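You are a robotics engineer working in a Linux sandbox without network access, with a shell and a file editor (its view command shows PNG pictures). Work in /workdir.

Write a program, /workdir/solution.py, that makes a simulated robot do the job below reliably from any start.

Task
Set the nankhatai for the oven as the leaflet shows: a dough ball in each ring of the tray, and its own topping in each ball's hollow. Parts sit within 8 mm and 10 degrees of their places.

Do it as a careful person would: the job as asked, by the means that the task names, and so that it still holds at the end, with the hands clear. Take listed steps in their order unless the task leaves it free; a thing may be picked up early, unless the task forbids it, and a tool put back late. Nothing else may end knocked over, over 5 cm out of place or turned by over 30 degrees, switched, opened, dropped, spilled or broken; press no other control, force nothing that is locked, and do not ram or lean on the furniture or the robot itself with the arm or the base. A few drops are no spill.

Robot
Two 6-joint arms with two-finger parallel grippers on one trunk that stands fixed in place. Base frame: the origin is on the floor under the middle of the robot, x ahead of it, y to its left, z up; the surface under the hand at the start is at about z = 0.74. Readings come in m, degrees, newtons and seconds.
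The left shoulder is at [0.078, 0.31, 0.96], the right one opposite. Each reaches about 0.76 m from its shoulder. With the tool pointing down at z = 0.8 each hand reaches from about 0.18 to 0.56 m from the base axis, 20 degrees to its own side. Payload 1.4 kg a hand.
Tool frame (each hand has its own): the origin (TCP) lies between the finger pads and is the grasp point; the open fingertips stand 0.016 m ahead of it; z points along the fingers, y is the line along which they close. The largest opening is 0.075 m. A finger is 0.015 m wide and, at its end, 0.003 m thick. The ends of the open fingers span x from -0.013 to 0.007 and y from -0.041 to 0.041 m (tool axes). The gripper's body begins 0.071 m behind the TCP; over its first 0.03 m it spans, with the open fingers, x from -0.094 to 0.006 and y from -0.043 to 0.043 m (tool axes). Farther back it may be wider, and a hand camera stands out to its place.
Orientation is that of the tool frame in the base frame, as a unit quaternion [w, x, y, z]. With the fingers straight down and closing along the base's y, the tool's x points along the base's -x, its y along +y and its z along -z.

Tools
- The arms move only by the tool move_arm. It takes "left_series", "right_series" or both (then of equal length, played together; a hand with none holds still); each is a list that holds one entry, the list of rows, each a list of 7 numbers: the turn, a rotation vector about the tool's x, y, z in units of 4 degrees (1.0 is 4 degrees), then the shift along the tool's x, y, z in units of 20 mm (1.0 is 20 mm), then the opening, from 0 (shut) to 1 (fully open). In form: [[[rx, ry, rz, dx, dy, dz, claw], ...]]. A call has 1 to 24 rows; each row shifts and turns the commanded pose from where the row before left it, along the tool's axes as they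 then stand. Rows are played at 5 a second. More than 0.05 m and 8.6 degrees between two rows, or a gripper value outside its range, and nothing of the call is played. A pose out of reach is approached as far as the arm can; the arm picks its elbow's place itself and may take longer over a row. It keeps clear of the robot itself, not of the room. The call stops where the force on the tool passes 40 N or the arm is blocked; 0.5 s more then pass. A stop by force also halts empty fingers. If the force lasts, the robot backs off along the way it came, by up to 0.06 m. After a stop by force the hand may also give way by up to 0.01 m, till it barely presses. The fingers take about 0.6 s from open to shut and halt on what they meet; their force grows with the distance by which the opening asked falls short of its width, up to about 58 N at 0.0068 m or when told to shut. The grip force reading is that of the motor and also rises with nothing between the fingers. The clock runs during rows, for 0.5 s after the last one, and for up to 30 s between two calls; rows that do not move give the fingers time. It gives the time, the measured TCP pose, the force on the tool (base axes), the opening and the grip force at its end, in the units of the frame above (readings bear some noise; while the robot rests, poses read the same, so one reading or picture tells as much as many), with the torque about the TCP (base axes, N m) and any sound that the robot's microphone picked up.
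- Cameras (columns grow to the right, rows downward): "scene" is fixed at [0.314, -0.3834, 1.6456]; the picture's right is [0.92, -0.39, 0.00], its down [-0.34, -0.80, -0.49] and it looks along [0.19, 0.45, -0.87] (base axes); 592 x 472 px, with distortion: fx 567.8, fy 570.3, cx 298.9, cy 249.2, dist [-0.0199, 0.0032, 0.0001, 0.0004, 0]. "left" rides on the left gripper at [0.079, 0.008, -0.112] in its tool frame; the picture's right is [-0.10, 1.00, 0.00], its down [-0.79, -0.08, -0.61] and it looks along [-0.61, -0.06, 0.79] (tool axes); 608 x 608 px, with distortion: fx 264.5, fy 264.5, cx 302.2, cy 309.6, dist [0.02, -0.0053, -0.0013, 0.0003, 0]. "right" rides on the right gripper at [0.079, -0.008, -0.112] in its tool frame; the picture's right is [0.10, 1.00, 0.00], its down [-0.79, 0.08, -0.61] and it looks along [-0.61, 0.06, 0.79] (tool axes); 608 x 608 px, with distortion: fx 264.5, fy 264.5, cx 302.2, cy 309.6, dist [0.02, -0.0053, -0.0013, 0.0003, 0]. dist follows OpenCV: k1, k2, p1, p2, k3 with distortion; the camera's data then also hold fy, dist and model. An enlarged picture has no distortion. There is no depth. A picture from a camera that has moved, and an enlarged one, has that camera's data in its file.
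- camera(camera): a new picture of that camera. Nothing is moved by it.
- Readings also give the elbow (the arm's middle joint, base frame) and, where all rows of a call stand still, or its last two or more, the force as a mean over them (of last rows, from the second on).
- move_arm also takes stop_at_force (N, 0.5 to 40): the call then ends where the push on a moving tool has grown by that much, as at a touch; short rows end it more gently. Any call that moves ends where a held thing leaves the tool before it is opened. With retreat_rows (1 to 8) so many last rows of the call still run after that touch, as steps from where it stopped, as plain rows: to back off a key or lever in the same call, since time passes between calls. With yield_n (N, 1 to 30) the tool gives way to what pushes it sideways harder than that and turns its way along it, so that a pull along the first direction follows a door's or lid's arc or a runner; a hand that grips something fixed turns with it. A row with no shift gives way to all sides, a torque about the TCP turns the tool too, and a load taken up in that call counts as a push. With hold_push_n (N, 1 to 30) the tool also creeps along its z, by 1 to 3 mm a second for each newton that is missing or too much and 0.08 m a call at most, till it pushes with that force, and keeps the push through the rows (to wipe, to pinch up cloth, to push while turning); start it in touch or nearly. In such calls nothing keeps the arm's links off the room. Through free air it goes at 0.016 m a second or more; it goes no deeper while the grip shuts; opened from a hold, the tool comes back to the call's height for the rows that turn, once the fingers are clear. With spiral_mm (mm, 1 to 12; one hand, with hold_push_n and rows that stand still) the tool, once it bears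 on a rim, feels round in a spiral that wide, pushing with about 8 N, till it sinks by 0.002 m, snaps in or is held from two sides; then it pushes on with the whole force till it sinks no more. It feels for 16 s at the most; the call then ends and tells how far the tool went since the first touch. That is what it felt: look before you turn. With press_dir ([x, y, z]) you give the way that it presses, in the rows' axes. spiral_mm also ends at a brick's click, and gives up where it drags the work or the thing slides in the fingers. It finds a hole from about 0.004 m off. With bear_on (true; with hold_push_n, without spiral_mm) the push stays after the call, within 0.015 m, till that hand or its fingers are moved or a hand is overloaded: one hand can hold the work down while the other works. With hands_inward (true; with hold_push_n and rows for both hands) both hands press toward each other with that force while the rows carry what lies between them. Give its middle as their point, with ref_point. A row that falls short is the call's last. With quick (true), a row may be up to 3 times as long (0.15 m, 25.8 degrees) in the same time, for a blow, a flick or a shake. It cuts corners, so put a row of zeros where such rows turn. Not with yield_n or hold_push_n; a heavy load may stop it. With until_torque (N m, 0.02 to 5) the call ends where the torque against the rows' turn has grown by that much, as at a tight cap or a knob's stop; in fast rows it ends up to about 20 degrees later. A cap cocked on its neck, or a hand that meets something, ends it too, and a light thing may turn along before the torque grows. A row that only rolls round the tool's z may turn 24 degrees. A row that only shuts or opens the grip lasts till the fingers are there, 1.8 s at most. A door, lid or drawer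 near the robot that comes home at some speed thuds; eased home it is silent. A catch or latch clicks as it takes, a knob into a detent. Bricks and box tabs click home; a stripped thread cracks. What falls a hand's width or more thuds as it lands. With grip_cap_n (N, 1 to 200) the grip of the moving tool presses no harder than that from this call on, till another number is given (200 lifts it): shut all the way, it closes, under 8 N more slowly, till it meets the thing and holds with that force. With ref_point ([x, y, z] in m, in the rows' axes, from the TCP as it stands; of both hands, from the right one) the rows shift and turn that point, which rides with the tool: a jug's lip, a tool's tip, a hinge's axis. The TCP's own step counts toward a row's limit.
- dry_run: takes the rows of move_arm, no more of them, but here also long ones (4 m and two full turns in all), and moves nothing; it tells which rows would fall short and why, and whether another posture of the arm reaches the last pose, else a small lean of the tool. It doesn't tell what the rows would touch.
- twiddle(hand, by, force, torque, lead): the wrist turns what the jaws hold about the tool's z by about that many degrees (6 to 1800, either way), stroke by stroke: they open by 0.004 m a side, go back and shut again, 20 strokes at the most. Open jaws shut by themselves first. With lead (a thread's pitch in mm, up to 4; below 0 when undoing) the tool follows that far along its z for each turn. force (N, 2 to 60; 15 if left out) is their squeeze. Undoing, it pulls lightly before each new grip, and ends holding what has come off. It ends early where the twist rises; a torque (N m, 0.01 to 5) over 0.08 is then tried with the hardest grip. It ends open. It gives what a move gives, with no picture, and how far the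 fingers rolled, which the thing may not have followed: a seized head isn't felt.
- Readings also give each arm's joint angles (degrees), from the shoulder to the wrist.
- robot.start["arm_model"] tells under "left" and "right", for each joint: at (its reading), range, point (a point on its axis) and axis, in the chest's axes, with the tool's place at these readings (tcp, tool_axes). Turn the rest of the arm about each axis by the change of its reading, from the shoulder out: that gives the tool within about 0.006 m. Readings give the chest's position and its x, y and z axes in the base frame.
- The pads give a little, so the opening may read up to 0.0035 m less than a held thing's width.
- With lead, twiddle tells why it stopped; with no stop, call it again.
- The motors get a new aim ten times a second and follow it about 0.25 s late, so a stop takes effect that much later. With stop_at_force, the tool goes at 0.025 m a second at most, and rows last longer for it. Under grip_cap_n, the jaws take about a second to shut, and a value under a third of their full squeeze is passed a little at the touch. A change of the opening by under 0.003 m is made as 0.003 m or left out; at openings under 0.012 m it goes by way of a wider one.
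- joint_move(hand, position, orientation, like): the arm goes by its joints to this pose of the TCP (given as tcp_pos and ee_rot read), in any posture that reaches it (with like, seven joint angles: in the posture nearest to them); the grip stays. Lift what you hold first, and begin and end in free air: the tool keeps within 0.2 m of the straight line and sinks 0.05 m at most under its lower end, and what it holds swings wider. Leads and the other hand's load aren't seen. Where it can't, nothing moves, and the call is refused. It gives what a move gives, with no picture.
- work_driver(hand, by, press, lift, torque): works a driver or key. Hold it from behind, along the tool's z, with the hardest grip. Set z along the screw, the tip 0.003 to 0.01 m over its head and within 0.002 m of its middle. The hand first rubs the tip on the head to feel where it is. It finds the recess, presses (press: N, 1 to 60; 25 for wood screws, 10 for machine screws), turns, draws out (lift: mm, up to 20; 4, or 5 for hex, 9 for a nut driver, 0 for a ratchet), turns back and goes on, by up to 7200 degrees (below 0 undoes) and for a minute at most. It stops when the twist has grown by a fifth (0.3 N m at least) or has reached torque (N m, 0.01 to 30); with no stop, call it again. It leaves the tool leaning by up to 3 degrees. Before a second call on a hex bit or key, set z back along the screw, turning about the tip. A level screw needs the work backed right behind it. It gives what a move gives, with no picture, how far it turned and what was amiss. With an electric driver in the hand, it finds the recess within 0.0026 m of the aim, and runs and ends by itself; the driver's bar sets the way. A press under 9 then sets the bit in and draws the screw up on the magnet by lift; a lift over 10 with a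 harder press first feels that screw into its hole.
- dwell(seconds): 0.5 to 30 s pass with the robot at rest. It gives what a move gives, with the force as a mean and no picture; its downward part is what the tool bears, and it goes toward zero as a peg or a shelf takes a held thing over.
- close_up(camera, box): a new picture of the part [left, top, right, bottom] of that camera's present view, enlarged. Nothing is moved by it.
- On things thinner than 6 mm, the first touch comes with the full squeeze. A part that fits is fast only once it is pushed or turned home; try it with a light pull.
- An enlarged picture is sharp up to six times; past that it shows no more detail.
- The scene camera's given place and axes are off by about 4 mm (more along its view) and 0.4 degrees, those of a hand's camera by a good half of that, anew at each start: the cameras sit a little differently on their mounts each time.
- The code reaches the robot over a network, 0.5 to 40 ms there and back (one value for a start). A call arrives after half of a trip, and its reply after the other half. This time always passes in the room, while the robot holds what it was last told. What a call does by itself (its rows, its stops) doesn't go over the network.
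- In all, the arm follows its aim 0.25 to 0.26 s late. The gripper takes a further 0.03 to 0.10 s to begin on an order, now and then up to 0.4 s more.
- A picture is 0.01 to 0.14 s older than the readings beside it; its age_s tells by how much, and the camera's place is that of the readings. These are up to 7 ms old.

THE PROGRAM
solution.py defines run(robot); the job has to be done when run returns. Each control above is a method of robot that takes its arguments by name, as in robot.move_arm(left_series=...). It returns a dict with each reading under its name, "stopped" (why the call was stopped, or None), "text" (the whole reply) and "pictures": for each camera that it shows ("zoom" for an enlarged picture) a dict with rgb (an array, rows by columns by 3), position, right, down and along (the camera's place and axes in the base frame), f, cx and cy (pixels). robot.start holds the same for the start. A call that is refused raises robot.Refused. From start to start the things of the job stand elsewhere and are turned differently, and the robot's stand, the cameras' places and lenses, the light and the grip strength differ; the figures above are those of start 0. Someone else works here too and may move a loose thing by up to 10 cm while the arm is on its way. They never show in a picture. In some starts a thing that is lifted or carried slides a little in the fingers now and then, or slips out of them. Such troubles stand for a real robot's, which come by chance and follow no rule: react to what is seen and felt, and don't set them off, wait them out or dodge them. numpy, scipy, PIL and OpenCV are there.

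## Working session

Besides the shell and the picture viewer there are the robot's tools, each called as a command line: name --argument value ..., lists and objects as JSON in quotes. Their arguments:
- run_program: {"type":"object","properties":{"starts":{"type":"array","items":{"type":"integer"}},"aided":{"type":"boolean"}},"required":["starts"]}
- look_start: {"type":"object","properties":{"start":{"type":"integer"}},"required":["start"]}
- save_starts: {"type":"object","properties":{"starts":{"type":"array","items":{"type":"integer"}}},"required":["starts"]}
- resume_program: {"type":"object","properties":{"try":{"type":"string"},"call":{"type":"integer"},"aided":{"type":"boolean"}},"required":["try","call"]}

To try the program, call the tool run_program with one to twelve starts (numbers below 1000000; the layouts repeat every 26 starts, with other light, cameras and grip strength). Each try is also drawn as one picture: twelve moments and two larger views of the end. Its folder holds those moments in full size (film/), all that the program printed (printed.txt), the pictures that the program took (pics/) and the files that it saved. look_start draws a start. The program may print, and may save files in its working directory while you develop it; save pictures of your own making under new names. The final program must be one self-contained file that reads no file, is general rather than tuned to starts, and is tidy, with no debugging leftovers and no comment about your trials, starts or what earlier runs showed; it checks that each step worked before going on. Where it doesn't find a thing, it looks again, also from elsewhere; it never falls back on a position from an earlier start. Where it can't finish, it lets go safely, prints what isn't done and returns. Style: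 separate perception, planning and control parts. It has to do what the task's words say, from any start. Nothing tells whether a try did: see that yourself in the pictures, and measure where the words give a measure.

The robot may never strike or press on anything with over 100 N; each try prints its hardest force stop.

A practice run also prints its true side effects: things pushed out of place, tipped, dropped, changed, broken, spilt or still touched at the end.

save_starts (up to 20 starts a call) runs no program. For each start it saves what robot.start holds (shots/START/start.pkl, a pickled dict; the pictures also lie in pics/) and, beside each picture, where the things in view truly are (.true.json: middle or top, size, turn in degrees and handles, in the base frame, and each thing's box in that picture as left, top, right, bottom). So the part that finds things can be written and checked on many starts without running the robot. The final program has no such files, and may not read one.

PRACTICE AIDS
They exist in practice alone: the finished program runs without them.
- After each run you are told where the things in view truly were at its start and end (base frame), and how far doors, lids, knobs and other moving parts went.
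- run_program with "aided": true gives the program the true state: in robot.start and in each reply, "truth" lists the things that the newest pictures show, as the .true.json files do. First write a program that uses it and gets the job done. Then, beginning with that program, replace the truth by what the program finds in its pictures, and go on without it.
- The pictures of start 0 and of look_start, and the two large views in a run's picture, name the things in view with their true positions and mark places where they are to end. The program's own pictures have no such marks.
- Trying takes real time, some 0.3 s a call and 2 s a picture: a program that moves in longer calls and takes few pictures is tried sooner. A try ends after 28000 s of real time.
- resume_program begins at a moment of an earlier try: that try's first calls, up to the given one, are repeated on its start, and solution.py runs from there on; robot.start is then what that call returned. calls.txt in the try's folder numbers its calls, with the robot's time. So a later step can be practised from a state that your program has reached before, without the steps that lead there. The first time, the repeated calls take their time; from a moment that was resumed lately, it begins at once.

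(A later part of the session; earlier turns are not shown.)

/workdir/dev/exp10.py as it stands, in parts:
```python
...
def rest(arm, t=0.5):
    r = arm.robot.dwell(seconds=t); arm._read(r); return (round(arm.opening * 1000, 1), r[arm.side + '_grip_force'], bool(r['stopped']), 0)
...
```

```bash
cd /workdir; cat src/d_percept.py src/d_percept2.py
```

```text
# ======================================================================================
# Perception
# ======================================================================================

class Picture:
    """A picture together with its camera's pose."""

    def __init__(self, data, pose=None, cast=None):
        self.rgb = np.asarray(data["rgb"], np.float32)
        self.cast = cast        # the liner's tint as this camera sees it
        self.focal = np.array([data["f"], data.get("fy", data["f"])])
        self.centre = np.array([data["cx"], data["cy"]])
        self.distortion = np.array(data.get("dist", np.zeros(5)), float)
        if pose is None:
            axes = np.array([data["right"], data["down"], data["along"]], float).T
            pose = frame(Rotation.from_matrix(axes).as_matrix(), data["position"])
        self.pose = pose

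    def project(self, points):
        """Pixels (column, row) of points."""
        local = apply(inverse(self.pose), points)
        x, y = np.moveaxis(local[..., :2] / np.maximum(local[..., 2:], 1e-3), -1, 0)
        k1, k2, p1, p2, k3 = self.distortion
        r2 = np.minimum(x * x + y * y, 4)
        gain = 1 + r2 * (k1 + r2 * (k2 + r2 * k3))
        return self.centre + self.focal * np.stack([x * gain + 2 * p1 * x * y + p2 * (r2 + 2 * x * x),
                                                    y * gain + 2 * p2 * x * y + p1 * (r2 + 2 * y * y)], -1)

    def sample(self, points):
        """Colours at a two-dimensional array of points; black outside the picture."""
        return cv2.remap(self.rgb, self.project(points).astype(np.float32), None, cv2.INTER_LINEAR)

    @property
    def eye(self):
        return self.pose[:3, 3]


class Grid:
    """Square cells over a part of the table; rows run along x and columns along y."""

    def __init__(self, low, high, cell=MM):
        self.low, self.cell = np.array(low, float), cell
        self.shape = tuple(np.ceil((np.array(high) - self.low) / cell).astype(int))

    def points(self, z):
        cells = np.stack(np.indices(self.shape), -1)
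        return np.dstack([self.place(cells), np.full(self.shape, z)])

    def place(self, cells):
        return self.low + self.cell * np.asarray(cells)

    def cells(self, points):
        cells = np.rint((points[..., :2] - self.low) / self.cell).astype(int)
        return np.clip(cells[..., 0], 0, self.shape[0] - 1), np.clip(cells[..., 1], 0, self.shape[1] - 1)


def disc(radius):
    """A round kernel; the radius is in pixels."""
    steps = np.arange(-int(radius), int(radius) + 1)
    return (np.hypot(steps[:, None], steps) <= radius + 0.01).astype(np.uint8)


def band_mean(image, inner, outer):
    """The mean of an image over the ring between two radii (pixels) round every pixel."""
    steps = np.arange(-int(outer), int(outer) + 1)
    radius = np.hypot(steps[:, None], steps)
    kernel = ((radius >= inner) & (radius <= outer)).astype(np.float32)
    return cv2.filter2D(image.astype(np.float32), -1, kernel / kernel.sum(), borderType=cv2.BORDER_CONSTANT)


def tray_pose(x, y, yaw):
    """The tray's frame on the liner. It looks alike after a half turn: its x is taken to the right."""
    return frame(turn(2, wrap(yaw + 100 * DEG, np.pi) - 100 * DEG), [x, y, LINER_Z])


def search_tray(picture, expected=None):
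    """The rough pose of the tray by its printed rings, and how many of them show."""
    grid = Grid((0.28, -0.3), (0.76, 0.58))
    view = picture.sample(grid.points(LINER_Z))
    paper = cv2.morphologyEx(view, cv2.MORPH_CLOSE, disc(4))
    ink = np.clip(5 * (1 - view[..., 0] / (paper[..., 0] + 1)) - 0.5, 0, 1) * (paper[..., 0] > 1.15 * paper[..., 2])
    radius = RING_RADIUS / grid.cell
    rings = 3 * band_mean(ink, radius - 3, radius + 3) - 3 * band_mean(ink, radius + 5, radius + 10)
    rings = np.clip(cv2.GaussianBlur(cv2.dilate(rings, disc(5)), (0, 0), 3), 0, 0.6)[::2, ::2] / 0.6
    padded = np.pad(rings, 60)
    places = grid.points(LINER_Z)[::2, ::2]
    doubt = 0 if expected is None else (length(places - expected[:3, 3]) / 0.06) ** 2
    best = (-np.inf, 0, None)
    for yaw in DEG * np.arange(-180, 0, 2):
        steps = 60 + np.rint(RINGS @ turn(2, yaw).T / (2 * grid.cell)).astype(int)
        count = sum(padded[i:i + rings.shape[0], j:j + rings.shape[1]] for i, j, _ in steps)
        score = count - doubt
        if expected is not None:
            score = score - (wrap(yaw - bearing(expected[:3, 0]), np.pi) / (15 * DEG)) ** 2
        cell = np.unravel_index(score.argmax(), score.shape)
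        if score[cell] > best[0]:
            best = (score[cell], count[cell], tray_pose(*places[cell][:2], yaw))
    return best[2], best[1]


def trace_rings(picture, tray, reach):
    """Points on the printed rings, searched for within `reach` of where the tray's pose puts them.

    Gives their rays in the camera's frame, their rings' numbers and the pixels to a metre there.
    """
    offsets = np.linspace(-reach, reach, 41)
    spokes = heading(np.linspace(0, 2 * np.pi, 48, endpoint=False))
    lines = RINGS[:, None, None] + spokes[None, :, None] * (RING_RADIUS + offsets)[:, None]
    lines = apply(tray, lines.reshape(-1, len(offsets), 3))
    colours = picture.sample(lines)
    light = colours[..., 0] + colours[..., 1]
    inside, outside, darkest = light[:, :4].mean(1), light[:, -4:].mean(1), light.min(1)
    paper = np.minimum(inside, outside)
    ink = np.maximum((0.75 * paper + 0.25 * darkest)[:, None] - light, 0) + 1e-9
    middle = ink @ offsets / ink.sum(1)
    spread = np.sqrt((ink * (offsets - middle[:, None]) ** 2).sum(1) / ink.sum(1))
    scale = length(picture.project(lines[:, -1]) - picture.project(lines[:, 0])) / (2 * reach)
    good = ((darkest < 0.8 * paper) & (abs(inside - outside) < 0.15 * paper) & (paper > 100)
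            & (spread < np.hypot(0.9 * MM, 0.6 / np.maximum(scale, 1))) & (scale > 300)
            & (colours[:, 0, 0] > 1.15 * colours[:, 0, 2]))
    points = lines[:, 0] + (lines[:, -1] - lines[:, 0]) * ((middle + reach) / (2 * reach))[:, None]
    return apply(inverse(picture.pose), points[good]), np.nonzero(good)[0] // len(spokes), scale[good]


def fit_rings(picture, tray, camera_doubt, reaches=(8 * MM, 8 * MM, 4 * MM, 3 * MM)):
    """The camera's pose that makes the picture show the rings on `tray`, with its covariance, or None.

    `camera_doubt` gives six spreads by which the picture's own pose may be off.
    """
    given, change = picture.pose, np.zeros(6)
    centres = apply(tray, RINGS)
    for reach in reaches:
        picture.pose = nudged(given, change * camera_doubt)
        rays, numbers, scale = trace_rings(picture, tray, reach)
        picture.pose = given
        if len(rays) < 50:
            return None

        def misfit(trial):
            camera = nudged(given, trial * camera_doubt)
            way = rays @ camera[:3, :3].T
            points = camera[:3, 3] + way * ((LINER_Z - camera[2, 3]) / way[:, 2:])
            return np.r_[(length(points - centres[numbers]) - RING_RADIUS) * scale / 0.4, trial]

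        fit = least_squares(misfit, change, loss="soft_l1")
        change = fit.x
    if np.median(abs(fit.fun)) > 0.8 or (np.bincount(numbers) >= 8).sum() < 3:
        return None
    return nudged(given, change * camera_doubt), np.linalg.inv(fit.jac.T @ fit.jac) * np.outer(camera_doubt, camera_doubt)


def sight_camera(picture, tray):
    """The pose of a camera that may be some degrees off, measured on the rings of the tray."""
    seen, count = search_tray(picture, tray)
    if count < 2.5:
        return None
    if seen[:3, 0] @ tray[:3, 0] < 0:
        seen = seen @ frame(turn(2, np.pi))
    picture.pose = tray @ inverse(seen) @ picture.pose
    return fit_rings(picture, tray, np.r_[[40 * MM] * 3, [8 * DEG] * 3])


def measure_tray(picture, guess):
    """The tray's pose as a well-placed camera sees it near a guess, or None."""
    fit = fit_rings(picture, guess, np.r_[[10 * MM] * 2, 3 * MM, [0.3 * DEG] * 2, 3 * DEG])
    if fit is None:
        return None
    seen = picture.pose @ inverse(fit[0]) @ guess
    return frame(turn(2, bearing(seen[:3, 0])), at_height(picture.eye, seen[:3, 3], LINER_Z))


def find_tray(picture, expected=None, rings=5.0):
    """The tray's pose if at least so many of its rings show in the picture of a well-placed camera, or None."""
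    guess, count = search_tray(picture, expected)
    return measure_tray(picture, guess) if count >= rings else None


def is_same_tray(tray, other):
    return (length(tray[:3, 3] - other[:3, 3]) < 4 * MM
            and abs(wrap(bearing(tray[:3, 0]) - bearing(other[:3, 0]), np.pi)) < 2 * DEG)


# ---- Colours ------------------------------------------------------------------------

def tint(colours):
    return -np.diff(np.log(colours + 4), axis=-1)


def tint_distances(colours, cast):
    """How far colours are from each material's."""
    u, v = np.moveaxis(tint(colours) - cast.astype(np.float32), -1, 0)
    distances = {}
    for name, ((u0, v0), (u1, v1)) in TINTS.items():
        du, dv = u1 - u0, v1 - v0
        share = np.clip(((u - u0) * du + (v - v0) * dv) / (du * du + dv * dv), 0, 1)
        distances[name] = np.hypot(u - u0 - share * du, v - v0 - share * dv)
    return distances


def likeness(distances, name):
    """From 0 to 1: over a half where a colour is nearer to this material's than to any other."""
    alike = BROWNS if name in BROWNS else {name}
    own, rival = distances[name], np.min([distances[other] for other in TINTS if other not in alike], 0)
    return np.clip(0.5 + (rival - own) / (rival + own + 0.02), 0, 1)


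# ---- The exact pose of a part -------------------------------------------------------

SPOKES = heading(np.linspace(0, 2 * np.pi, 90, endpoint=False))[:, :2]
FINE_SPOKES = heading(np.linspace(0, 2 * np.pi, 240, endpoint=False))[:, :2]
PATCH_CELL = 0.1 * MM


@dataclass
class Outline:
    """A part's outline in a plane through it that faces the camera."""

    plane: np.ndarray
    distance: float
    points: np.ndarray
    normals: np.ndarray
    patch: np.ndarray       # the picture in that plane

    @property
    def eye(self):
        return apply(self.plane, [0, 0, -self.distance])


def facing(eye, point):
    along = unit(point - eye)
    right = unit(np.cross(along, [0.001, 0, 1]))
    return frame(np.column_stack([right, np.cross(along, right), along]), point)


def best_loop(score, stiffness):
    """The smooth closed path with the best sum over an array of spokes by radii."""
    radii = np.arange(score.shape[1])
    cost = stiffness * (radii[:, None] - radii) ** 2
    total, sources = np.zeros(len(radii)), []
    for spoke in range(-15, len(score) + 15):
        options = total[:, None] - cost
        sources.append(options.argmax(0))
        total = options[sources[-1], radii] + score[spoke % len(score)]
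    path = [total.argmax()]
    for source in sources[:0:-1]:
        path.append(source[path[-1]])
    return np.array(path[::-1][15:-15])


def trace_outline(picture, kind, guess):
    """The outline of a part of this kind that shows near a guessed place, or None."""
    size = SHAPES[kind].radius
    cells = int((size + 5 * MM) / PATCH_CELL)
    square = PATCH_CELL * np.dstack([*np.meshgrid(*2 * [np.arange(-cells, cells + 1)]), np.zeros(2 * [2 * cells + 1])])
    plane, coarse = facing(picture.eye, guess), 1.3 * square[::5, ::5]
    colours = cv2.blur(picture.sample(apply(plane, coarse)), (2, 2))
    alike, middle = coarse[likeness(tint_distances(colours, picture.cast), kind) > 0.5], np.zeros(3)
    for _ in range(8):
        near = alike[length(alike - middle) < size + MM]
        if len(near) < 60:
            return None
        middle = near.mean(0)
    plane = facing(picture.eye, apply(plane, middle))
    patch = picture.sample(apply(plane, square))

    radii = np.arange(0.2 * size, size + 4 * MM, 0.08 * MM)
    polar = (SPOKES[:, None] * radii[:, None] / PATCH_CELL + cells).astype(np.float32)
    colours = cv2.remap(cv2.GaussianBlur(patch, (0, 0), 1.2), polar, None, cv2.INTER_LINEAR)
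    alike = np.cumsum(np.pad(likeness(tint_distances(colours, picture.cast), kind), ((0, 0), (15, 15)), "edge"), 1)
    ending = (2 * alike[:, 15:-15] - alike[:, :-30] - alike[:, 30:]) / 15
    colours = cv2.GaussianBlur(np.sqrt(cv2.remap(patch, polar, None, cv2.INTER_LINEAR) + 4), (0, 1), 1.2)
    edge = length(np.gradient(colours, axis=1))
    path = best_loop(ending + 0.8 * edge / (edge + 0.1), 0.12 * (0.08 * MM / (radii * 2 * np.pi / len(SPOKES))) ** 2)
    points = SPOKES * radii[path][:, None]
    normals = unit(np.roll(points, -3, 0) - np.roll(points, 3, 0))[:, ::-1] * [1, -1]
    clear = ending[np.arange(len(path)), path] > 0.3
    if clear.mean() < 0.45:
        return None
    return Outline(plane, length(plane[:3, 3] - picture.eye), points[clear], normals[clear], patch)


def trial_rotations(shape):
    """Rotations spread over all the ways in which a part can lie."""
    if not shape.is_round:
        yaw, pitch, roll = combinations(*(DEG * np.arange(*steps) for steps in ((0, 360, 15), (-60, 61, 20), (0, 360, 30))))
        return turn(2, yaw) @ turn(1, pitch) @ turn(0, roll)
    count = 1700 if shape is CHERRY else 200
    return turn(2, 2.39996 * np.arange(count)) @ turn(1, np.arccos(np.linspace(1, -1, count)))


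def match_roughly(shape, outline, rotations):
    """How badly the part's outline matches under each rotation, and where its middle then shows."""
    points, normals = outline.points[::3], outline.normals[::3]
    reach = ((normals @ outline.plane[:3, :2].T @ rotations).astype(np.float32) @ shape.corners.T.astype(np.float32))
    gaps = (points * normals).sum(1) - reach.max(-1)
    middles = gaps @ np.linalg.pinv(normals).T
    return np.log1p(((gaps - middles @ normals.T) / (0.4 * MM)) ** 2).mean(1), middles


def match_cherry(outline, rotations):
    """How well a cherry's rim and sharp edges show under each rotation, and where its middle then shows.

    Reflections hide its colour near the rim, so the traced outline only tells where to search.
    """
    middles = match_roughly(CHERRY, outline, rotations)[1]
    down, right = np.gradient(cv2.GaussianBlur(np.sqrt(outline.patch + 4), (0, 0), 1.3), axis=(0, 1))
    edges = np.array([length(np.cos(angle) * right + np.sin(angle) * down) for angle in np.arange(8) * np.pi / 8])
    grain, side = np.median(edges), len(down)
    edges = np.array([cv2.dilate(np.maximum(edge - cv2.GaussianBlur(edge, (0, 0), 3), 0), disc(1)) for edge in edges])
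    edges = (edges / (edges + 1.5 * grain + 0.005)).ravel()
    shifts = np.column_stack(combinations(*2 * [np.arange(-8, 9, 2)]))

    def strength(points, normals, weights):
        flat = (points[..., :2] + middles[:, None]) * outline.distance / (outline.distance + points[..., 2:])
        column, row = np.moveaxis(np.clip(np.rint(flat / PATCH_CELL).astype(int) + side // 2, 8, side - 9), -1, 0)
        cells = (np.rint(bearing(normals) * 8 / np.pi).astype(int) % 8 * side + row) * side + column
        return np.einsum("rp,rps->rs", weights, edges[cells[..., None] + shifts @ [1, side]] - 0.27) / len(spokes)

    spokes = heading(np.linspace(0, 2 * np.pi, 24, endpoint=False))
    local = frame(outline.plane[:3, :3].T @ rotations)
    corners = apply(local, CHERRY.corners)
    rim = np.take_along_axis(corners, (corners @ spokes.T).argmax(1)[..., None], 1)
    score = strength(rim, spokes, np.ones(rim.shape[:2])) - 0.001 * (shifts ** 2).sum(1)
    for radius, height, *slopes in CHERRY_CREASES:
        away = np.max([apply(local, np.cos(slope) * spokes + np.sin(slope) * UP)[..., 2] for slope in slopes], 0)
        normals = np.cross(apply(local, np.cross(UP, spokes)), UP)
        score += 1.5 * strength(apply(local, radius * spokes + height * UP), normals, np.clip(-4 * away - 0.3, 0, 1))
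    return score.max(1), middles + PATCH_CELL * shifts[score.argmax(1)]


def refine_pose(shape, outlines, pose, prior, spread, steps):
    """Fits a pose to outlines; all but the last may be shifted a little. Gives it, its cost and its misfit.

    The pose is held to `prior` with these six spreads.
    """
    count, noise = len(outlines), 0.12 * MM
    stiffness = np.r_[spread, [0.7 * MM] * (2 * count - 2), [0.03 * MM] * 2, [0.06 * MM] * count] ** -2
    slack = np.zeros(3 * count)     # each outline's shift, then each one's swelling
    for _ in range(steps):
        slopes, gaps = [], []
        for number, outline in enumerate(outlines):
            shift = slice(2 * number, 2 * number + 2)
            local = apply(inverse(outline.plane) @ pose, shape.corners)
            flat = local[:, :2] * outline.distance / (outline.distance + local[:, 2:]) + slack[shift]
            reach = FINE_SPOKES @ flat.T
            beyond = outline.points @ FINE_SPOKES.T - reach.max(1)
            side = beyond.argmax(1)
            normals = FINE_SPOKES[side]
            points = apply(outline.plane, np.column_stack([outline.points, local[reach.argmax(1)[side], 2]]))
            pushes = np.column_stack([normals, -(normals * outline.points).sum(1) / outline.distance]) @ outline.plane[:3, :3].T
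            own = np.zeros((len(side), 3 * count))
            own[:, shift], own[:, 2 * count + number] = normals, 1
            slopes.append(np.hstack([pushes, np.cross(points - pose[:3, 3], pushes), own]))
            gaps.append(beyond.max(1) - slack[2 * count + number])
        slopes, gaps = np.vstack(slopes), np.concatenate(gaps)
        weights, state = 0.5 / (noise ** 2 + gaps ** 2), np.r_[difference(prior, pose), slack]
        change = np.linalg.solve((slopes.T * weights) @ slopes + np.diag(stiffness + np.r_[[0] * 3, [20] * 3, 0 * slack]),
                                 slopes.T @ (weights * gaps) - stiffness * state)
        pose, slack = nudged(pose, change[:6]), slack + change[6:]
    return pose, 0.5 * np.log1p((gaps / noise) ** 2).sum() + stiffness @ state ** 2, np.percentile(abs(gaps), 60) / noise


def lies_differently(shape, poses, pose):
    """The angle by which poses of a part are turned from one pose; a round part's own turn does not count."""
    if shape.is_round:
        return np.arccos(np.clip(poses[..., :3, 2] @ pose[:3, 2], -1, 1))
    return length(rotation_between(pose, poses))


@dataclass
class Fit:
    pose: np.ndarray
    matches: bool       # the outlines are those of such a part
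    lead: float         # by how much it beats the best fit that lies another way


def fit_cherry(outlines, rotations, costs, guess, spread):
    scores, middles = map(np.array, zip(*(match_cherry(outline, rotations) for outline in outlines)))
    costs = costs - 2 * scores.sum(0)
    best = costs.argmin()
    stiffness, pull = np.diag(spread[:3] ** -2), guess[:3, 3] * spread[:3] ** -2
    for outline, middle in zip(outlines, middles[:, best]):
        point = apply(outline.plane, np.r_[middle, 0])
        along = unit(point - outline.eye)
        across = (np.eye(3) - np.outer(along, along)) / (0.1 * MM if outline is outlines[-1] else 0.7 * MM) ** 2
        stiffness, pull = stiffness + across, pull + across @ point
    pose = frame(rotations[best], np.linalg.solve(stiffness, pull))
    others = costs[lies_differently(CHERRY, rotations, pose) > 25 * DEG]
    return Fit(pose, scores[:, best].mean() > 0.15, 30 * (others.min() - costs[best]))


def fit_part(shape, outlines, guess, spread=None):
    """The pose that explains a part's outlines best. Without six spreads round the guess, it may lie any way."""
    free = spread is None
    spread = np.r_[[8 * MM] * 3, [10.0] * 3] if free else spread
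    rotations = np.concatenate([trial_rotations(shape), guess[None, :3, :3]])
    costs = 0.05 * (lies_differently(shape, rotations, guess) / spread[3]) ** 2
    if shape is CHERRY:
        return fit_cherry(outlines, rotations, costs, guess, spread)
    costs = costs + sum(match_roughly(shape, outline, rotations)[0] for outline in outlines)
    starts = []
    for start in frame(rotations[np.argsort(costs)[:200]], guess[:3, 3]):
        if len(starts) < 4 and (not starts or lies_differently(shape, np.array(starts), start).min() > 35 * DEG):
            starts.append(start)
    if free and not shape.is_round:
        starts += list(starts[0] @ frame(turn(0, DEG * np.arange(0, 360, 30)) @ turn(2, [[0], [np.pi]])).reshape(-1, 4, 4))
    fits = [refine_pose(shape, outlines, start, start if free else guess, spread, 12) for start in starts + [guess]]
    pose, cost, misfit = min(fits, key=lambda fit: fit[1])
    others = [fit[1] for fit in fits if lies_differently(shape, fit[0], pose) > 25 * DEG]
    return Fit(pose, misfit < 1.5, min(others, default=np.inf) - cost)
```

```bash
cd /workdir; cat > dev/t_grips4.py <<'E'
import pickle,glob,numpy as np,collections
S=collections.defaultdict(list)
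for d in sorted(glob.glob('/workdir/runs/020_start*')):
    try: L=pickle.load(open(d+'/log.pkl','rb'))
    except Exception as e: print(d,e); continue
    print(d)
    for name,kind,c,w0,out in L['grips']:
        print('  %-11s %s %s w0 %.1f'%(name,kind[:4],np.round(c[:2]*1000),w0),' '.join('%.1f/%.1f%s'%(r[0][-1][0],r[0][-1][1],'*' if any(x[2] for x in r[0]) else '') for r in out))
        print('             widths',' '.join('%.1f'%r[1] for r in out))
E
python dev/t_grips4.py
```

```text
/workdir/runs/020_start40
  G38.4       card [425. 529.] w0 41.2 38.0/0.9 38.3/0.6* 38.3/0.4 38.6/0.5 38.6/0.6 38.6/0.0 38.6/0.1 38.6/0.1 38.6/0.1 38.6/0.0 38.6/0.0 38.6/0.0
             widths 41.0 41.2 41.1 41.2 41.2 39.4 39.4 39.4 39.4 39.5 39.5 39.3
  A40         rose [430. 353.] w0 41.5 40.0/1.0 40.0/0.8 40.0/0.3 40.0/0.3 40.0/0.0 40.0/0.0 40.0/0.1 40.0/0.1 40.0/0.0 40.0/0.1 40.0/0.0 40.0/0.0
             widths 41.6 41.6 41.6 41.5 41.6 41.5 41.6 41.6 41.5 41.6 41.6 41.5
  D42-39.2    coco [433. 422.] w0 41.0 39.1/0.9 39.1/0.7 39.4/0.8 39.4/0.4 39.4/0.6 38.6/1.1 37.4/0.6 40.3/0.0 39.7/0.1 39.7/0.0 39.7/0.1 39.7/0.0
             widths 41.0 41.0 41.0 41.0 41.0 40.9 40.9 40.9 39.2 39.3 39.2 39.3
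  C43-40      coco [491. 307.] w0 40.9 39.7/1.7 40.0/0.5 40.0/0.5 40.0/0.3 40.0/0.1 40.0/0.0 40.0/0.0 40.0/0.0 40.0/0.1 40.0/0.0 40.0/0.0 40.0/0.0
             widths 41.0 41.0 41.0 41.0 41.1 41.1 41.1 41.1 41.1 41.1 41.0 41.0
  F40.6-37.4  rose [496. 407.] w0 41.1 37.4/1.8* 36.8/1.7* 37.1/2.0* 37.4/1.0* 36.8/1.7* 37.1/1.4* 37.7/1.3* 37.1/2.1* 37.4/1.6* 37.7/1.3 37.1/1.6* 37.4/1.3*
             widths 41.1 41.1 41.1 41.1 41.1 41.1 41.1 41.1 41.1 41.1 41.1 41.1
  H42-38.4    rose [498. 524.] w0 41.3 38.3/0.5 38.3/1.2 38.6/1.3 38.6/0.9 38.0/0.5* 38.3/0.6 38.3/0.4 38.3/1.0 38.6/0.3 38.6/0.8 38.6/0.7 38.6/0.0
             widths 41.4 41.4 41.4 41.4 39.8 39.7 39.7 39.7 39.7 39.7 39.7 39.7
  B39.2       card [557. 416.] w0 41.1 37.4/1.3 38.6/1.3 33.3/21.8 39.4/0.3 39.4/0.1 39.4/0.0 39.4/0.0 39.4/0.1 39.4/0.1 39.4/0.1 39.4/0.1 39.4/0.0
             widths 41.2 41.1 39.7 39.7 39.7 39.8 39.8 39.8 39.8 39.8 39.8 39.8
/workdir/runs/020_start42
  C43-40      rose [425. 458.] w0 41.3 40.1/0.5 40.3/0.7 39.6/0.8 39.6/0.3 39.8/0.5 39.8/0.2 40.1/0.9 40.1/0.9 40.1/0.3 40.1/0.3 40.1/0.1 40.1/0.0
             widths 41.4 41.4 40.5 40.5 40.5 40.5 40.5 40.5 40.5 40.5 40.4 40.5
  G38.4       card [451. 624.] w0 41.1 38.2/1.5* 38.4/1.2* 38.4/1.0 38.4/0.3* 38.4/0.6 38.4/0.9 38.6/0.4 38.6/0.7 38.6/0.3 38.9/0.6 38.9/0.2 38.9/0.3
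             widths 41.3 41.3 41.3 39.0 39.1 39.2 39.2 39.1 39.1 39.2 39.1 39.1
  B39.2       coco [462. 540.] w0 41.1 38.9/0.6 39.1/0.3* 39.1/0.7* 39.4/1.2 39.1/0.7 39.4/0.3 39.4/0.5 39.6/0.6 39.6/0.7 40.1/0.1 39.1/0.3 39.1/0.6
             widths 41.0 41.1 41.1 41.1 40.0 40.0 40.0 40.0 40.0 40.0 40.0 40.0
  F40.6-37.4  rose [538. 613.] w0 41.6 37.2/1.9* 36.7/2.3* 47.5/0.0* 36.7/1.9* 37.2/1.2* 37.4/1.1* 37.0/1.5* 36.5/1.7* 37.0/1.4* 36.5/1.9* 37.0/1.5* 37.2/0.3*
             widths 41.5 41.5 41.5 41.5 41.5 41.5 41.5 41.5 41.5 41.5 41.6 41.5
  A40         coco [552. 466.] w0 41.1 40.1/0.4 40.3/0.9 40.3/0.6 40.3/1.0 40.3/0.1 40.6/0.0 39.6/0.3 39.6/0.5 39.8/0.9 39.8/0.6 40.1/0.1 40.1/0.4
             widths 41.0 40.6 40.6 40.7 40.6 40.6 40.6 40.7 40.6 40.6 40.6 40.5
  H42-38.4    coco [612. 615.] w0 41.4 38.2/0.2* 38.4/0.4* 38.4/0.6* 38.6/0.2 36.7/1.6 37.2/1.5 38.4/0.9* 38.6/0.7 38.4/1.0* 38.4/0.5* 38.6/0.5 32.2/18.0
             widths 41.5 41.5 41.5 41.5 41.5 41.5 41.5 41.5 41.5 41.4 41.4 39.2
/workdir/runs/020_start43
  F40.6-37.4  coco [449. 407.] w0 40.9 37.3/1.5* 35.8/2.6 36.2/2.2 35.7/2.8 36.3/2.2 35.8/2.6 36.2/1.6* 37.8/0.0 37.8/0.1 37.8/0.1 37.8/0.1 37.8/0.2
             widths 41.0 40.9 40.9 40.9 40.9 40.9 40.9 37.3 37.3 37.2 37.2 37.3
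  G38.4       card [459. 491.] w0 40.6 37.6/1.7* 37.8/0.9* 37.1/1.5* 38.2/0.8* 37.1/1.1* 38.2/0.6* 37.1/1.7* 38.2/1.1* 37.0/1.8* 38.2/1.5* 38.2/0.9* 37.8/1.4*
             widths 41.0 40.9 41.0 41.0 41.0 40.7 41.0 40.9 40.9 40.9 40.9 40.9
  B39.2       rose [461. 342.] w0 41.3 40.2/0.0 39.4/1.7 39.0/0.1 39.0/0.2 39.0/0.1 39.0/0.0 39.0/0.0 39.0/0.0 39.0/0.0 39.0/0.0 39.0/0.2 39.0/0.1
             widths 41.2 41.3 40.2 40.2 40.3 40.3 40.3 40.3 40.3 40.2 40.2 40.3
  C43-40      coco [529. 324.] w0 40.6 40.0/0.0 40.2/0.5 40.2/0.3 40.2/0.0 40.3/0.2 40.3/0.0 40.3/0.1 40.3/0.0 40.3/0.0 40.3/0.1 40.3/0.0 40.3/0.1
             widths 40.7 40.6 40.7 40.6 40.8 40.7 40.7 40.8 40.8 40.7 40.8 40.8
  A40         card [534. 417.] w0 40.6 40.2/0.8 40.2/0.9 40.3/0.4 40.3/0.6 39.8/0.3 39.8/0.1 39.8/0.1 39.8/0.0 39.8/0.0 39.8/0.2 39.8/0.0 39.8/0.0
             widths 40.8 40.8 40.7 40.5 40.2 40.1 40.2 40.0 39.9 39.8 40.1 40.0
  H42-38.4    rose [534. 490.] w0 41.2 37.0/1.2 38.2/2.2 38.1/0.5 38.1/0.1 38.1/0.1 38.1/0.1 38.1/0.0 38.1/0.0 38.1/0.1 38.1/0.0 38.2/0.1 38.2/0.1
             widths 41.3 41.2 39.4 39.4 39.4 39.4 39.4 39.4 39.4 39.4 39.5 39.5
/workdir/runs/020_start46
  C43-40      rose [433. 406.] w0 41.1 40.0/0.6 40.0/0.8 40.3/0.8 40.3/0.2 40.9/0.0 40.0/0.2 40.0/0.4 40.3/0.8 40.3/0.8 40.3/0.0 40.6/0.4 40.6/0.1
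             widths 41.2 41.2 41.3 41.3 41.4 41.2 41.2 41.2 41.3 41.2 41.3 41.2
  D42-39.2    card [434. 554.] w0 41.1 39.1/0.4 39.1/0.5 39.4/0.1 39.4/0.1 39.4/0.0 39.4/0.0 39.4/0.1 39.4/0.1 39.4/0.2 39.4/0.0 39.4/0.2 39.4/0.1
             widths 41.1 41.1 40.3 40.3 40.2 40.2 40.1 40.1 40.1 40.1 40.1 40.1
  H42-38.4    coco [460. 467.] w0 41.2 38.1/0.2* 38.4/0.8 36.9/1.2* 38.1/0.9* 38.4/0.9 36.9/1.4* 38.1/0.7* 38.4/0.6* 37.2/1.7 38.4/0.5 38.7/0.0 38.7/0.0
             widths 41.3 41.3 41.3 41.2 41.2 41.3 41.2 41.2 41.1 41.2 39.5 39.5
  G38.4       rose [528. 570.] w0 41.5 37.2/1.7* 38.4/0.6* 37.2/1.7* 36.9/2.4* 38.1/1.2* 38.4/1.2* 37.5/1.2* 36.9/1.6* 38.1/1.6* 38.4/0.8* 37.8/1.2* 37.2/1.5*
             widths 41.6 41.6 41.6 41.6 41.6 41.6 41.6 41.6 41.6 41.6 41.6 41.6
  F40.6-37.4  coco [535. 393.] w0 40.9 37.2/1.4 37.5/0.7* 36.9/1.2* 36.0/1.7 37.2/1.7 36.9/0.9 36.3/1.6 36.0/2.3* 37.2/0.9 37.5/1.3 37.2/1.2 37.5/1.1
             widths 41.1 41.2 41.2 41.2 41.3 41.2 41.3 41.2 41.3 41.3 39.0 39.0
  B39.2       card [536. 468.] w0 41.0 39.4/1.9 39.7/1.9 40.3/0.0 39.4/0.4 39.4/0.3 39.4/0.0 39.4/0.1 39.4/0.1 39.4/0.0 39.4/0.0 39.4/0.0 39.4/0.1
             widths 41.0 41.1 41.1 40.5 40.5 40.5 40.6 40.6 40.5 40.5 40.5 40.5
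  A40         coco [613. 540.] w0 41.4 39.7/0.0 39.7/0.5 39.7/0.7 40.0/0.5 40.0/0.3 40.0/0.3 40.0/0.0 40.0/0.2 40.0/0.1 40.0/0.1 40.0/0.5 40.0/0.5
             widths 40.2 40.3 40.4 40.2 40.4 40.2 40.3 40.2 40.2 40.2 40.3 40.3
/workdir/runs/020_start48
  D42-39.2    card [435. 591.] w0 40.9 39.1/0.2 39.3/0.4 39.3/0.4* 39.4/0.6 37.6/1.4* 37.4/1.6 37.8/1.4 38.9/0.8* 39.1/0.5* 39.3/0.7* 39.3/0.4 39.4/0.6
             widths 41.1 41.1 41.2 41.2 41.1 41.2 41.1 41.2 41.2 41.2 41.2 41.2
  C43-40      rose [438. 443.] w0 41.4 40.0/0.2 40.0/0.4 40.2/0.6 40.2/0.7 40.3/0.6 40.3/0.7 40.4/0.6 40.4/0.3 40.4/0.4 40.4/0.1 40.4/0.1 40.4/0.1
             widths 41.4 41.4 41.3 41.4 41.4 41.4 41.4 41.3 41.3 41.4 41.4 41.4
  F40.6-37.4  coco [462. 522.] w0 40.7 37.3/1.1* 36.7/1.3* 37.1/1.3* 37.3/1.7* 36.7/1.8* 37.1/1.6* 37.3/1.2* 36.7/2.1* 35.9/1.8* 37.2/1.1* 36.7/2.2* 37.1/2.0*
             widths 40.7 40.8 40.8 40.7 40.8 40.8 40.8 40.8 40.8 40.8 40.8 40.9
  G38.4       card [524. 520.] w0 41.3 38.1/1.1* 38.2/0.7* 38.4/0.5 38.5/0.4 38.7/0.3 38.7/0.1 38.7/0.1 38.7/0.1 38.7/0.1 38.7/0.0 38.7/0.2 38.7/0.1
             widths 41.3 41.4 41.4 41.4 40.1 40.1 40.1 40.0 40.1 40.1 40.1 40.1
  H42-38.4    coco [535. 450.] w0 41.0 37.1/1.3* 38.4/1.3* 38.5/1.4 38.7/0.0* 38.7/0.7 38.7/0.4 38.7/0.2 38.7/0.1 38.7/0.0 38.7/0.0 38.7/0.1 38.7/0.0
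             widths 41.2 41.2 41.1 38.8 38.9 38.9 38.8 38.8 38.8 38.8 38.8 38.9
  A40         rose [535. 598.] w0 40.8 39.8/0.5 39.9/0.0 40.0/0.3 40.0/0.6 40.0/0.3 40.2/1.4 40.3/0.2 40.4/0.4 40.4/0.3 40.7/0.3 39.8/0.0 39.9/0.6
             widths 41.1 41.1 41.1 41.1 40.8 40.8 40.9 40.8 40.7 40.8 40.9 40.9
  B39.2       rose [591. 535.] w0 41.3 39.1/0.7 39.3/0.5 39.3/0.2 39.4/1.1 39.4/0.2 39.4/0.1 39.4/0.0 39.4/0.0 39.4/0.0 39.4/0.1 39.4/0.0 39.4/0.0
             widths 41.4 41.4 41.3 41.3 39.3 39.4 39.4 39.3 39.3 39.4 39.3 39.3
```

```bash
cd /workdir; cat > dev/t_grips5.py <<'E'
import pickle,glob,numpy as np,collections
for d in sorted(glob.glob('/workdir/runs/020_start*')):
    L=pickle.load(open(d+'/log.pkl','rb'))
    print(d)
    for kind in ('almond','cherry'):
        R=[r for r in L['rigid'] if r[0]==kind]
        if not R: continue
        print('  ',kind,'W %.1f'%R[0][1])
        print('     pos ',' '.join('[%.1f] %.1f/%.0f%s>%.1f/%.0f'%(r[1]-r[2],r[3][0],r[3][1],'*' if r[3][2] else '',r[4][0],r[4][1]) for r in R[:14]))
        print('     cap5',' '.join('%.1f/%.0f%s>%.1f/%.0f'%(r[3][0],r[3][1],'*' if r[3][2] else '',r[4][0],r[4][1]) for r in R[14:]))
E
python dev/t_grips5.py; sed -n 1,12p runs/020_start40/calls.txt | cut -c1-300; cat runs/020_start40/printed.txt | tail -20 | cut -c1-400
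```

```text
/workdir/runs/020_start40
   almond W 13.8
     pos  [10.8] 12.8/8>12.8/8 [12.8] 13.3/3>13.3/3 [10.8] 12.8/13>12.8/13 [13.3] 12.8/11>12.8/11 [12.3] 12.2/48*>12.2/48 [13.3] 13.6/2>13.6/2 [12.3] 13.3/4>13.3/4 [12.8] 12.8/12>12.8/13 [11.8] 13.0/7>13.0/6 [12.3] 13.0/6>13.0/6 [11.8] 13.0/5>13.0/6 [11.8] 13.0/5>13.0/6 [11.8] 13.0/6>13.0/6 [12.3] 13.0/6>13.0/6
     cap5 13.0/6>13.0/7 13.0/6>13.0/7 13.0/7>13.0/6 13.0/7>13.0/7 13.0/7>13.0/7 13.0/6>13.0/7 13.0/7>13.0/7 13.0/6>13.0/7 13.0/7>13.0/7 13.0/7>13.0/6
   cherry W 17.8
     pos  [15.8] 16.8/4>16.8/4 [15.8] 16.5/5>16.5/4 [16.8] 17.1/3*>17.1/2 [14.8] 16.2/7>16.2/6 [14.8] 14.8/0*>14.8/0 [16.3] 15.9/0>15.9/0 [15.8] 15.9/0>15.9/0 [16.3] 15.9/0>15.9/0 [17.3] 16.8/0>16.8/0 [16.8] 16.8/0>16.8/0 [16.8] 16.8/0>16.8/0 [15.8] 15.9/0>15.9/0 [15.8] 15.9/0>15.9/0 [17.3] 16.8/0>16.8/0
     cap5 8.7/43>8.4/31 7.5/33>7.5/34 8.4/19>8.4/18 8.4/9>8.4/9 8.1/33>7.8/32 9.0/6>9.0/7 9.0/6>9.0/6 6.7/50>6.7/49 6.7/55>7.8/8 8.1/4>8.1/4
/workdir/runs/020_start42
   almond W 13.8
     pos  [12.3] 12.2/45*>12.2/45 [12.8] 13.0/12>13.0/12 [10.8] 13.0/10>13.0/11 [10.8] 13.0/10>13.0/10 [11.8] 13.0/6>13.0/6 [12.3] 13.2/5>13.2/5 [11.8] 13.2/5>13.2/6 [13.3] 13.4/3>13.4/2 [10.8] 12.7/12>12.7/13 [13.3] 13.0/11>13.0/11 [12.8] 13.4/2>13.4/3 [12.3] 13.2/4>13.2/4 [12.3] 13.2/5>13.2/5 [12.3] 13.2/5>13.2/5
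     cap5 13.0/6>13.0/6 13.0/6>13.0/6 13.0/6>13.0/6 13.0/6>13.0/6 13.0/6>13.0/6 12.5/26>13.0/6 13.0/6>13.0/6 13.0/6>13.0/7 13.0/6>13.0/6 13.0/7>13.0/7
   cherry W 17.8
     pos  [16.8] 17.0/1>17.0/2 [15.8] 15.6/10*>15.6/10 [16.8] 16.8/2>16.8/2 [16.8] 17.0/1>17.0/1 [15.8] 15.6/9*>15.6/9 [17.3] 17.8/0>17.8/0 [15.8] 16.3/4>16.3/4 [14.8] 15.8/7>15.8/8 [16.3] 15.8/8>15.8/8 [17.3] 17.8/0>17.8/0 [15.8] 16.3/4>16.3/4 [16.8] 16.8/2>16.8/2 [16.8] 17.0/2>17.0/1 [15.8] 16.1/0*>16.1/0
     cap5 12.0/4>12.0/4 11.8/5>11.8/5 11.8/5>11.8/5 11.0/13>9.4/28 9.6/5>9.6/5 8.4/43>7.7/30 8.9/6>8.9/6 7.2/48>6.7/44 8.2/4>8.2/4 7.7/7>7.7/7
/workdir/runs/020_start43
   almond W 13.8
     pos  [12.8] 13.3/3>13.3/3 [13.3] 13.6/2>13.6/1 [10.8] 12.6/21>12.6/21 [11.8] 13.0/7>13.0/8 [13.3] 13.4/2>13.4/2 [12.8] 13.1/4>13.1/4 [10.8] 12.8/16>12.8/15 [12.8] 12.8/13>12.8/12 [13.3] 13.0/10>13.0/10 [13.3] 13.4/3>13.4/3 [11.8] 13.0/8>13.0/9 [13.3] 13.4/2>13.4/2 [10.8] 12.6/16>12.6/17 [12.3] 12.2/47*>12.2/47
     cap5 13.0/6>13.0/7 13.0/6>13.0/6 13.0/9>13.0/10 13.0/6>13.0/6 13.0/7>13.0/6 13.0/7>13.0/7 13.0/6>13.0/6 13.0/7>13.0/7 13.0/6>13.0/6 13.0/6>13.0/6
   cherry W 18.0
     pos  [16.0] 16.3/4>16.3/5 [15.0] 15.7/10>15.7/10 [17.5] 17.8/1>17.8/1 [17.0] 17.1/3>17.1/2 [16.5] 16.6/3>16.6/3 [17.0] 17.0/2>17.0/2 [17.5] 17.3/1>17.3/1 [15.0] 15.7/10>15.7/10 [17.0] 17.0/2>17.0/3 [16.0] 15.7/9*>15.7/9 [15.0] 16.0/8>16.0/7 [17.0] 17.3/1>17.3/1 [17.0] 17.4/1>17.4/1 [16.5] 17.0/2>17.0/3
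     cap5 15.8/8>15.8/9 16.0/6>16.0/6 15.8/8>15.8/8 15.8/8>15.8/8 16.0/7>16.0/6 15.8/8>15.8/8 16.0/7>16.0/6 15.8/8>15.8/8 15.8/8>15.8/9 15.8/8>15.8/8
/workdir/runs/020_start46
   almond W 13.8
     pos  [10.8] 12.7/14>12.7/14 [11.8] 13.0/10>13.0/10 [11.8] 13.0/10>13.0/11 [11.8] 13.0/10>13.0/10 [11.8] 13.0/10>13.0/10 [10.8] 12.7/15>12.7/14 [12.8] 13.3/3>13.3/3 [13.3] 13.6/1>13.6/1 [12.8] 13.3/3>13.3/3 [10.8] 12.7/13>12.7/14 [10.8] 12.7/14>12.7/15 [11.8] 13.0/10>13.0/10 [10.8] 12.7/15>12.7/15 [11.8] 12.7/25>13.0/10
     cap5 13.0/5>13.0/6 13.0/6>13.0/6 13.0/5>13.0/6 13.0/5>13.0/6 13.0/9>13.0/8 12.7/24>13.0/6 12.7/24>13.0/5 13.0/6>13.0/6 13.0/7>13.0/7 12.7/24>13.0/6
   cherry W 18.0
     pos  [17.5] 17.7/0>17.7/0 [15.0] 16.1/7>16.1/7 [16.0] 12.4/10*>16.1/0 [17.5] 17.0/0>17.0/0 [16.0] 16.1/0>16.1/0 [16.0] 16.1/0>16.1/0 [17.5] 17.0/0>17.0/0 [17.5] 17.0/0>17.0/0 [17.5] 17.0/0>17.0/0 [16.0] 16.1/0>16.1/0 [17.5] 17.0/0>17.0/0 [17.0] 17.0/0>17.0/0 [17.0] 17.0/0>17.0/0 [17.0] 17.0/0>17.0/0
     cap5 12.1/6>12.1/6 11.2/26>11.8/6 11.8/6>11.8/5 11.8/5>11.8/5 11.8/5>11.8/5 11.8/5>12.1/5 11.8/5>11.8/6 10.9/28>11.5/6 11.5/5>11.5/6 10.9/7>10.9/7
/workdir/runs/020_start48
   almond W 23.4
     pos  [21.4] 22.4/8>22.4/7 [21.4] 22.2/4>22.2/4 [21.4] 22.5/8>22.5/7 [21.4] 22.6/6>22.6/6 [20.4] 22.4/10>22.4/11 [21.4] 22.4/5>22.4/6 [22.9] 22.4/10>22.4/10 [20.4] 20.4/0>20.4/0 [21.9] 22.4/0>22.4/0 [22.9] 23.3/0>23.3/0 [21.4] 21.5/0>21.5/0 [20.4] 20.7/1>20.7/2 [21.9] 21.6/0>21.6/0 [21.9] 21.6/0>21.6/0
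     cap5 11.8/5>11.8/6 11.7/7>11.7/7 11.7/7>11.7/7 11.7/7>11.7/8 12.2/3>12.2/3 12.0/9>12.0/9 11.8/6>11.8/6 11.8/7>11.8/7 12.3/4>12.3/4 12.2/6>12.2/6
   cherry W 17.8
     pos  [14.8] 15.2/0>15.2/0 [16.3] 16.3/0>16.3/0 [16.3] 16.3/0>16.3/0 [17.3] 17.2/0>17.2/0 [15.8] 16.3/0>16.3/0 [17.3] 17.2/0>17.2/0 [16.3] 16.3/0>16.3/0 [16.3] 16.3/0>16.3/0 [17.3] 17.2/0>17.2/0 [15.8] 16.3/0>16.3/0 [16.3] 16.3/0>16.3/0 [17.3] 17.2/0>17.2/0 [17.3] 17.2/0>17.2/0 [16.8] 17.2/0>17.2/0
     cap5 0.0/7>0.0/7 0.0/0>0.0/0 0.0/10>0.0/10 0.0/0>0.0/0 0.0/10>0.0/10 0.0/10>0.0/10 0.0/10>0.0/11 0.0/10>0.0/10 0.0/11>0.0/11 0.0/11>0.0/11
1 2.6 s move_arm
2 5.4 s move_arm
3 5.4 s camera
4 10.3 s move_arm
5 10.3 s camera
6 14.2 s move_arm
7 14.3 s camera
8 17.9 s move_arm
9 17.9 s camera
10 23.5 s move_arm
11 24.9 s move_arm
12 24.9 s camera
```

```bash
cd /workdir; cat > dev/t_grips6.py <<'E'
import pickle,glob,numpy as np,collections
K=[];N=[];A=[]
for d in sorted(glob.glob('/workdir/runs/020_start*')):
    L=pickle.load(open(d+'/log.pkl','rb'))
    for name,kind,c,w0,out in L['grips']:
        w=w0; dented=False
        for res,w1 in out:
            r=res[-2]; rest=res[-1]
            e=(name,r,rest[:2],round(w,1),round(w1,1))
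            if w-w1>0.55: K.append(e); dented=True
            elif not dented: N.append(e)
            else: A.append(e)
            w=w1
for e in K: print('KICK',e)
for nm in sorted({e[0] for e in N}):
    E=[e for e in N if e[0]==nm]; F=[e for e in A if e[0]==nm]
    print(nm,len(E),'T',collections.Counter(e[1][3] for e in E).most_common(6),'F %.2f+-%.2f'%(np.mean([e[2][1] for e in E]),np.std([e[2][1] for e in E])),'stops',sum(e[1][2] for e in E),'| after dent',len(F),'F %.2f'%np.mean([e[2][1] for e in F] or [0]))
E
python dev/t_grips6.py
```

```text
KICK ('G38.4', (39.7, 0.1, False, 1.8), (38.6, 0.0), np.float64(41.2), np.float64(39.4))
KICK ('D42-39.2', (39.7, 0.1, False, 1.2), (39.7, 0.1), np.float64(40.9), np.float64(39.2))
KICK ('H42-38.4', (38.0, 0.0, True, 0.9), (38.0, 0.5), np.float64(41.4), np.float64(39.8))
KICK ('B39.2', (40.3, 0.2, False, 1.8), (33.3, 21.8), np.float64(41.1), np.float64(39.7))
KICK ('C43-40', (39.6, 0.1, False, 1.2), (39.6, 0.8), np.float64(41.4), np.float64(40.6))
KICK ('G38.4', (38.4, 0.0, True, 1.2), (38.4, 0.3), np.float64(41.3), np.float64(39.0))
KICK ('B39.2', (39.1, 0.4, False, 1.7), (39.1, 0.7), np.float64(41.1), np.float64(40.0))
KICK ('H42-38.4', (36.5, 2.2, False, 1.2), (32.2, 18.0), np.float64(41.4), np.float64(39.2))
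KICK ('F40.6-37.4', (37.8, 10.1, False, 1.4), (37.8, 0.0), np.float64(40.9), np.float64(37.3))
KICK ('B39.2', (32.3, 14.3, False, 0.8), (39.0, 0.1), np.float64(41.3), np.float64(40.2))
KICK ('H42-38.4', (38.1, 0.0, False, 1.3), (38.1, 0.5), np.float64(41.2), np.float64(39.4))
KICK ('D42-39.2', (39.4, 0.0, False, 1.3), (39.4, 0.1), np.float64(41.1), np.float64(40.3))
KICK ('H42-38.4', (38.7, 0.1, False, 1.2), (38.7, 0.0), np.float64(41.2), np.float64(39.5))
KICK ('F40.6-37.4', (37.2, 0.1, False, 1.2), (37.2, 1.2), np.float64(41.3), np.float64(39.0))
KICK ('B39.2', (39.4, 0.0, False, 1.7), (39.4, 0.4), np.float64(41.1), np.float64(40.5))
KICK ('A40', (39.7, 0.1, False, 1.8), (39.7, 0.0), np.float64(41.4), np.float64(40.2))
KICK ('G38.4', (38.7, 0.1, False, 1.7), (38.7, 0.3), np.float64(41.4), np.float64(40.1))
KICK ('H42-38.4', (32.1, 4.5, True, 1.0), (38.7, 0.0), np.float64(41.1), np.float64(38.8))
KICK ('B39.2', (39.4, 0.1, False, 1.8), (39.4, 0.2), np.float64(41.3), np.float64(39.3))
A40 48 T [(1.0, 15), (1.1, 9), (0.9, 8), (5.6, 6), (0.8, 5), (1.6, 2)] F 0.35+-0.34 stops 0 | after dent 11 F 0.34
B39.2 15 T [(1.1, 6), (1.0, 3), (1.7, 2), (1.2, 1), (1.8, 1), (0.8, 1)] F 0.89+-0.63 stops 2 | after dent 40 F 0.13
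C43-40 50 T [(1.2, 18), (1.3, 13), (0.7, 11), (0.8, 7), (5.5, 1)] F 0.31+-0.34 stops 0 | after dent 9 F 0.39
D42-39.2 22 T [(1.3, 9), (1.2, 6), (0.8, 3), (0.9, 2), (0.7, 1), (1.0, 1)] F 0.68+-0.39 stops 5 | after dent 12 F 0.07
F40.6-37.4 53 T [(1.0, 17), (0.9, 15), (1.2, 6), (0.8, 3), (0.7, 3), (1.3, 3)] F 1.58+-0.53 stops 40 | after dent 5 F 0.32
G38.4 36 T [(1.1, 17), (1.0, 5), (1.2, 4), (1.7, 3), (0.9, 3), (1.6, 2)] F 1.14+-0.47 stops 29 | after dent 21 F 0.24
H42-38.4 30 T [(1.2, 7), (0.7, 6), (0.9, 5), (1.1, 4), (1.3, 3), (1.0, 3)] F 0.94+-0.48 stops 14 | after dent 25 F 0.24
```

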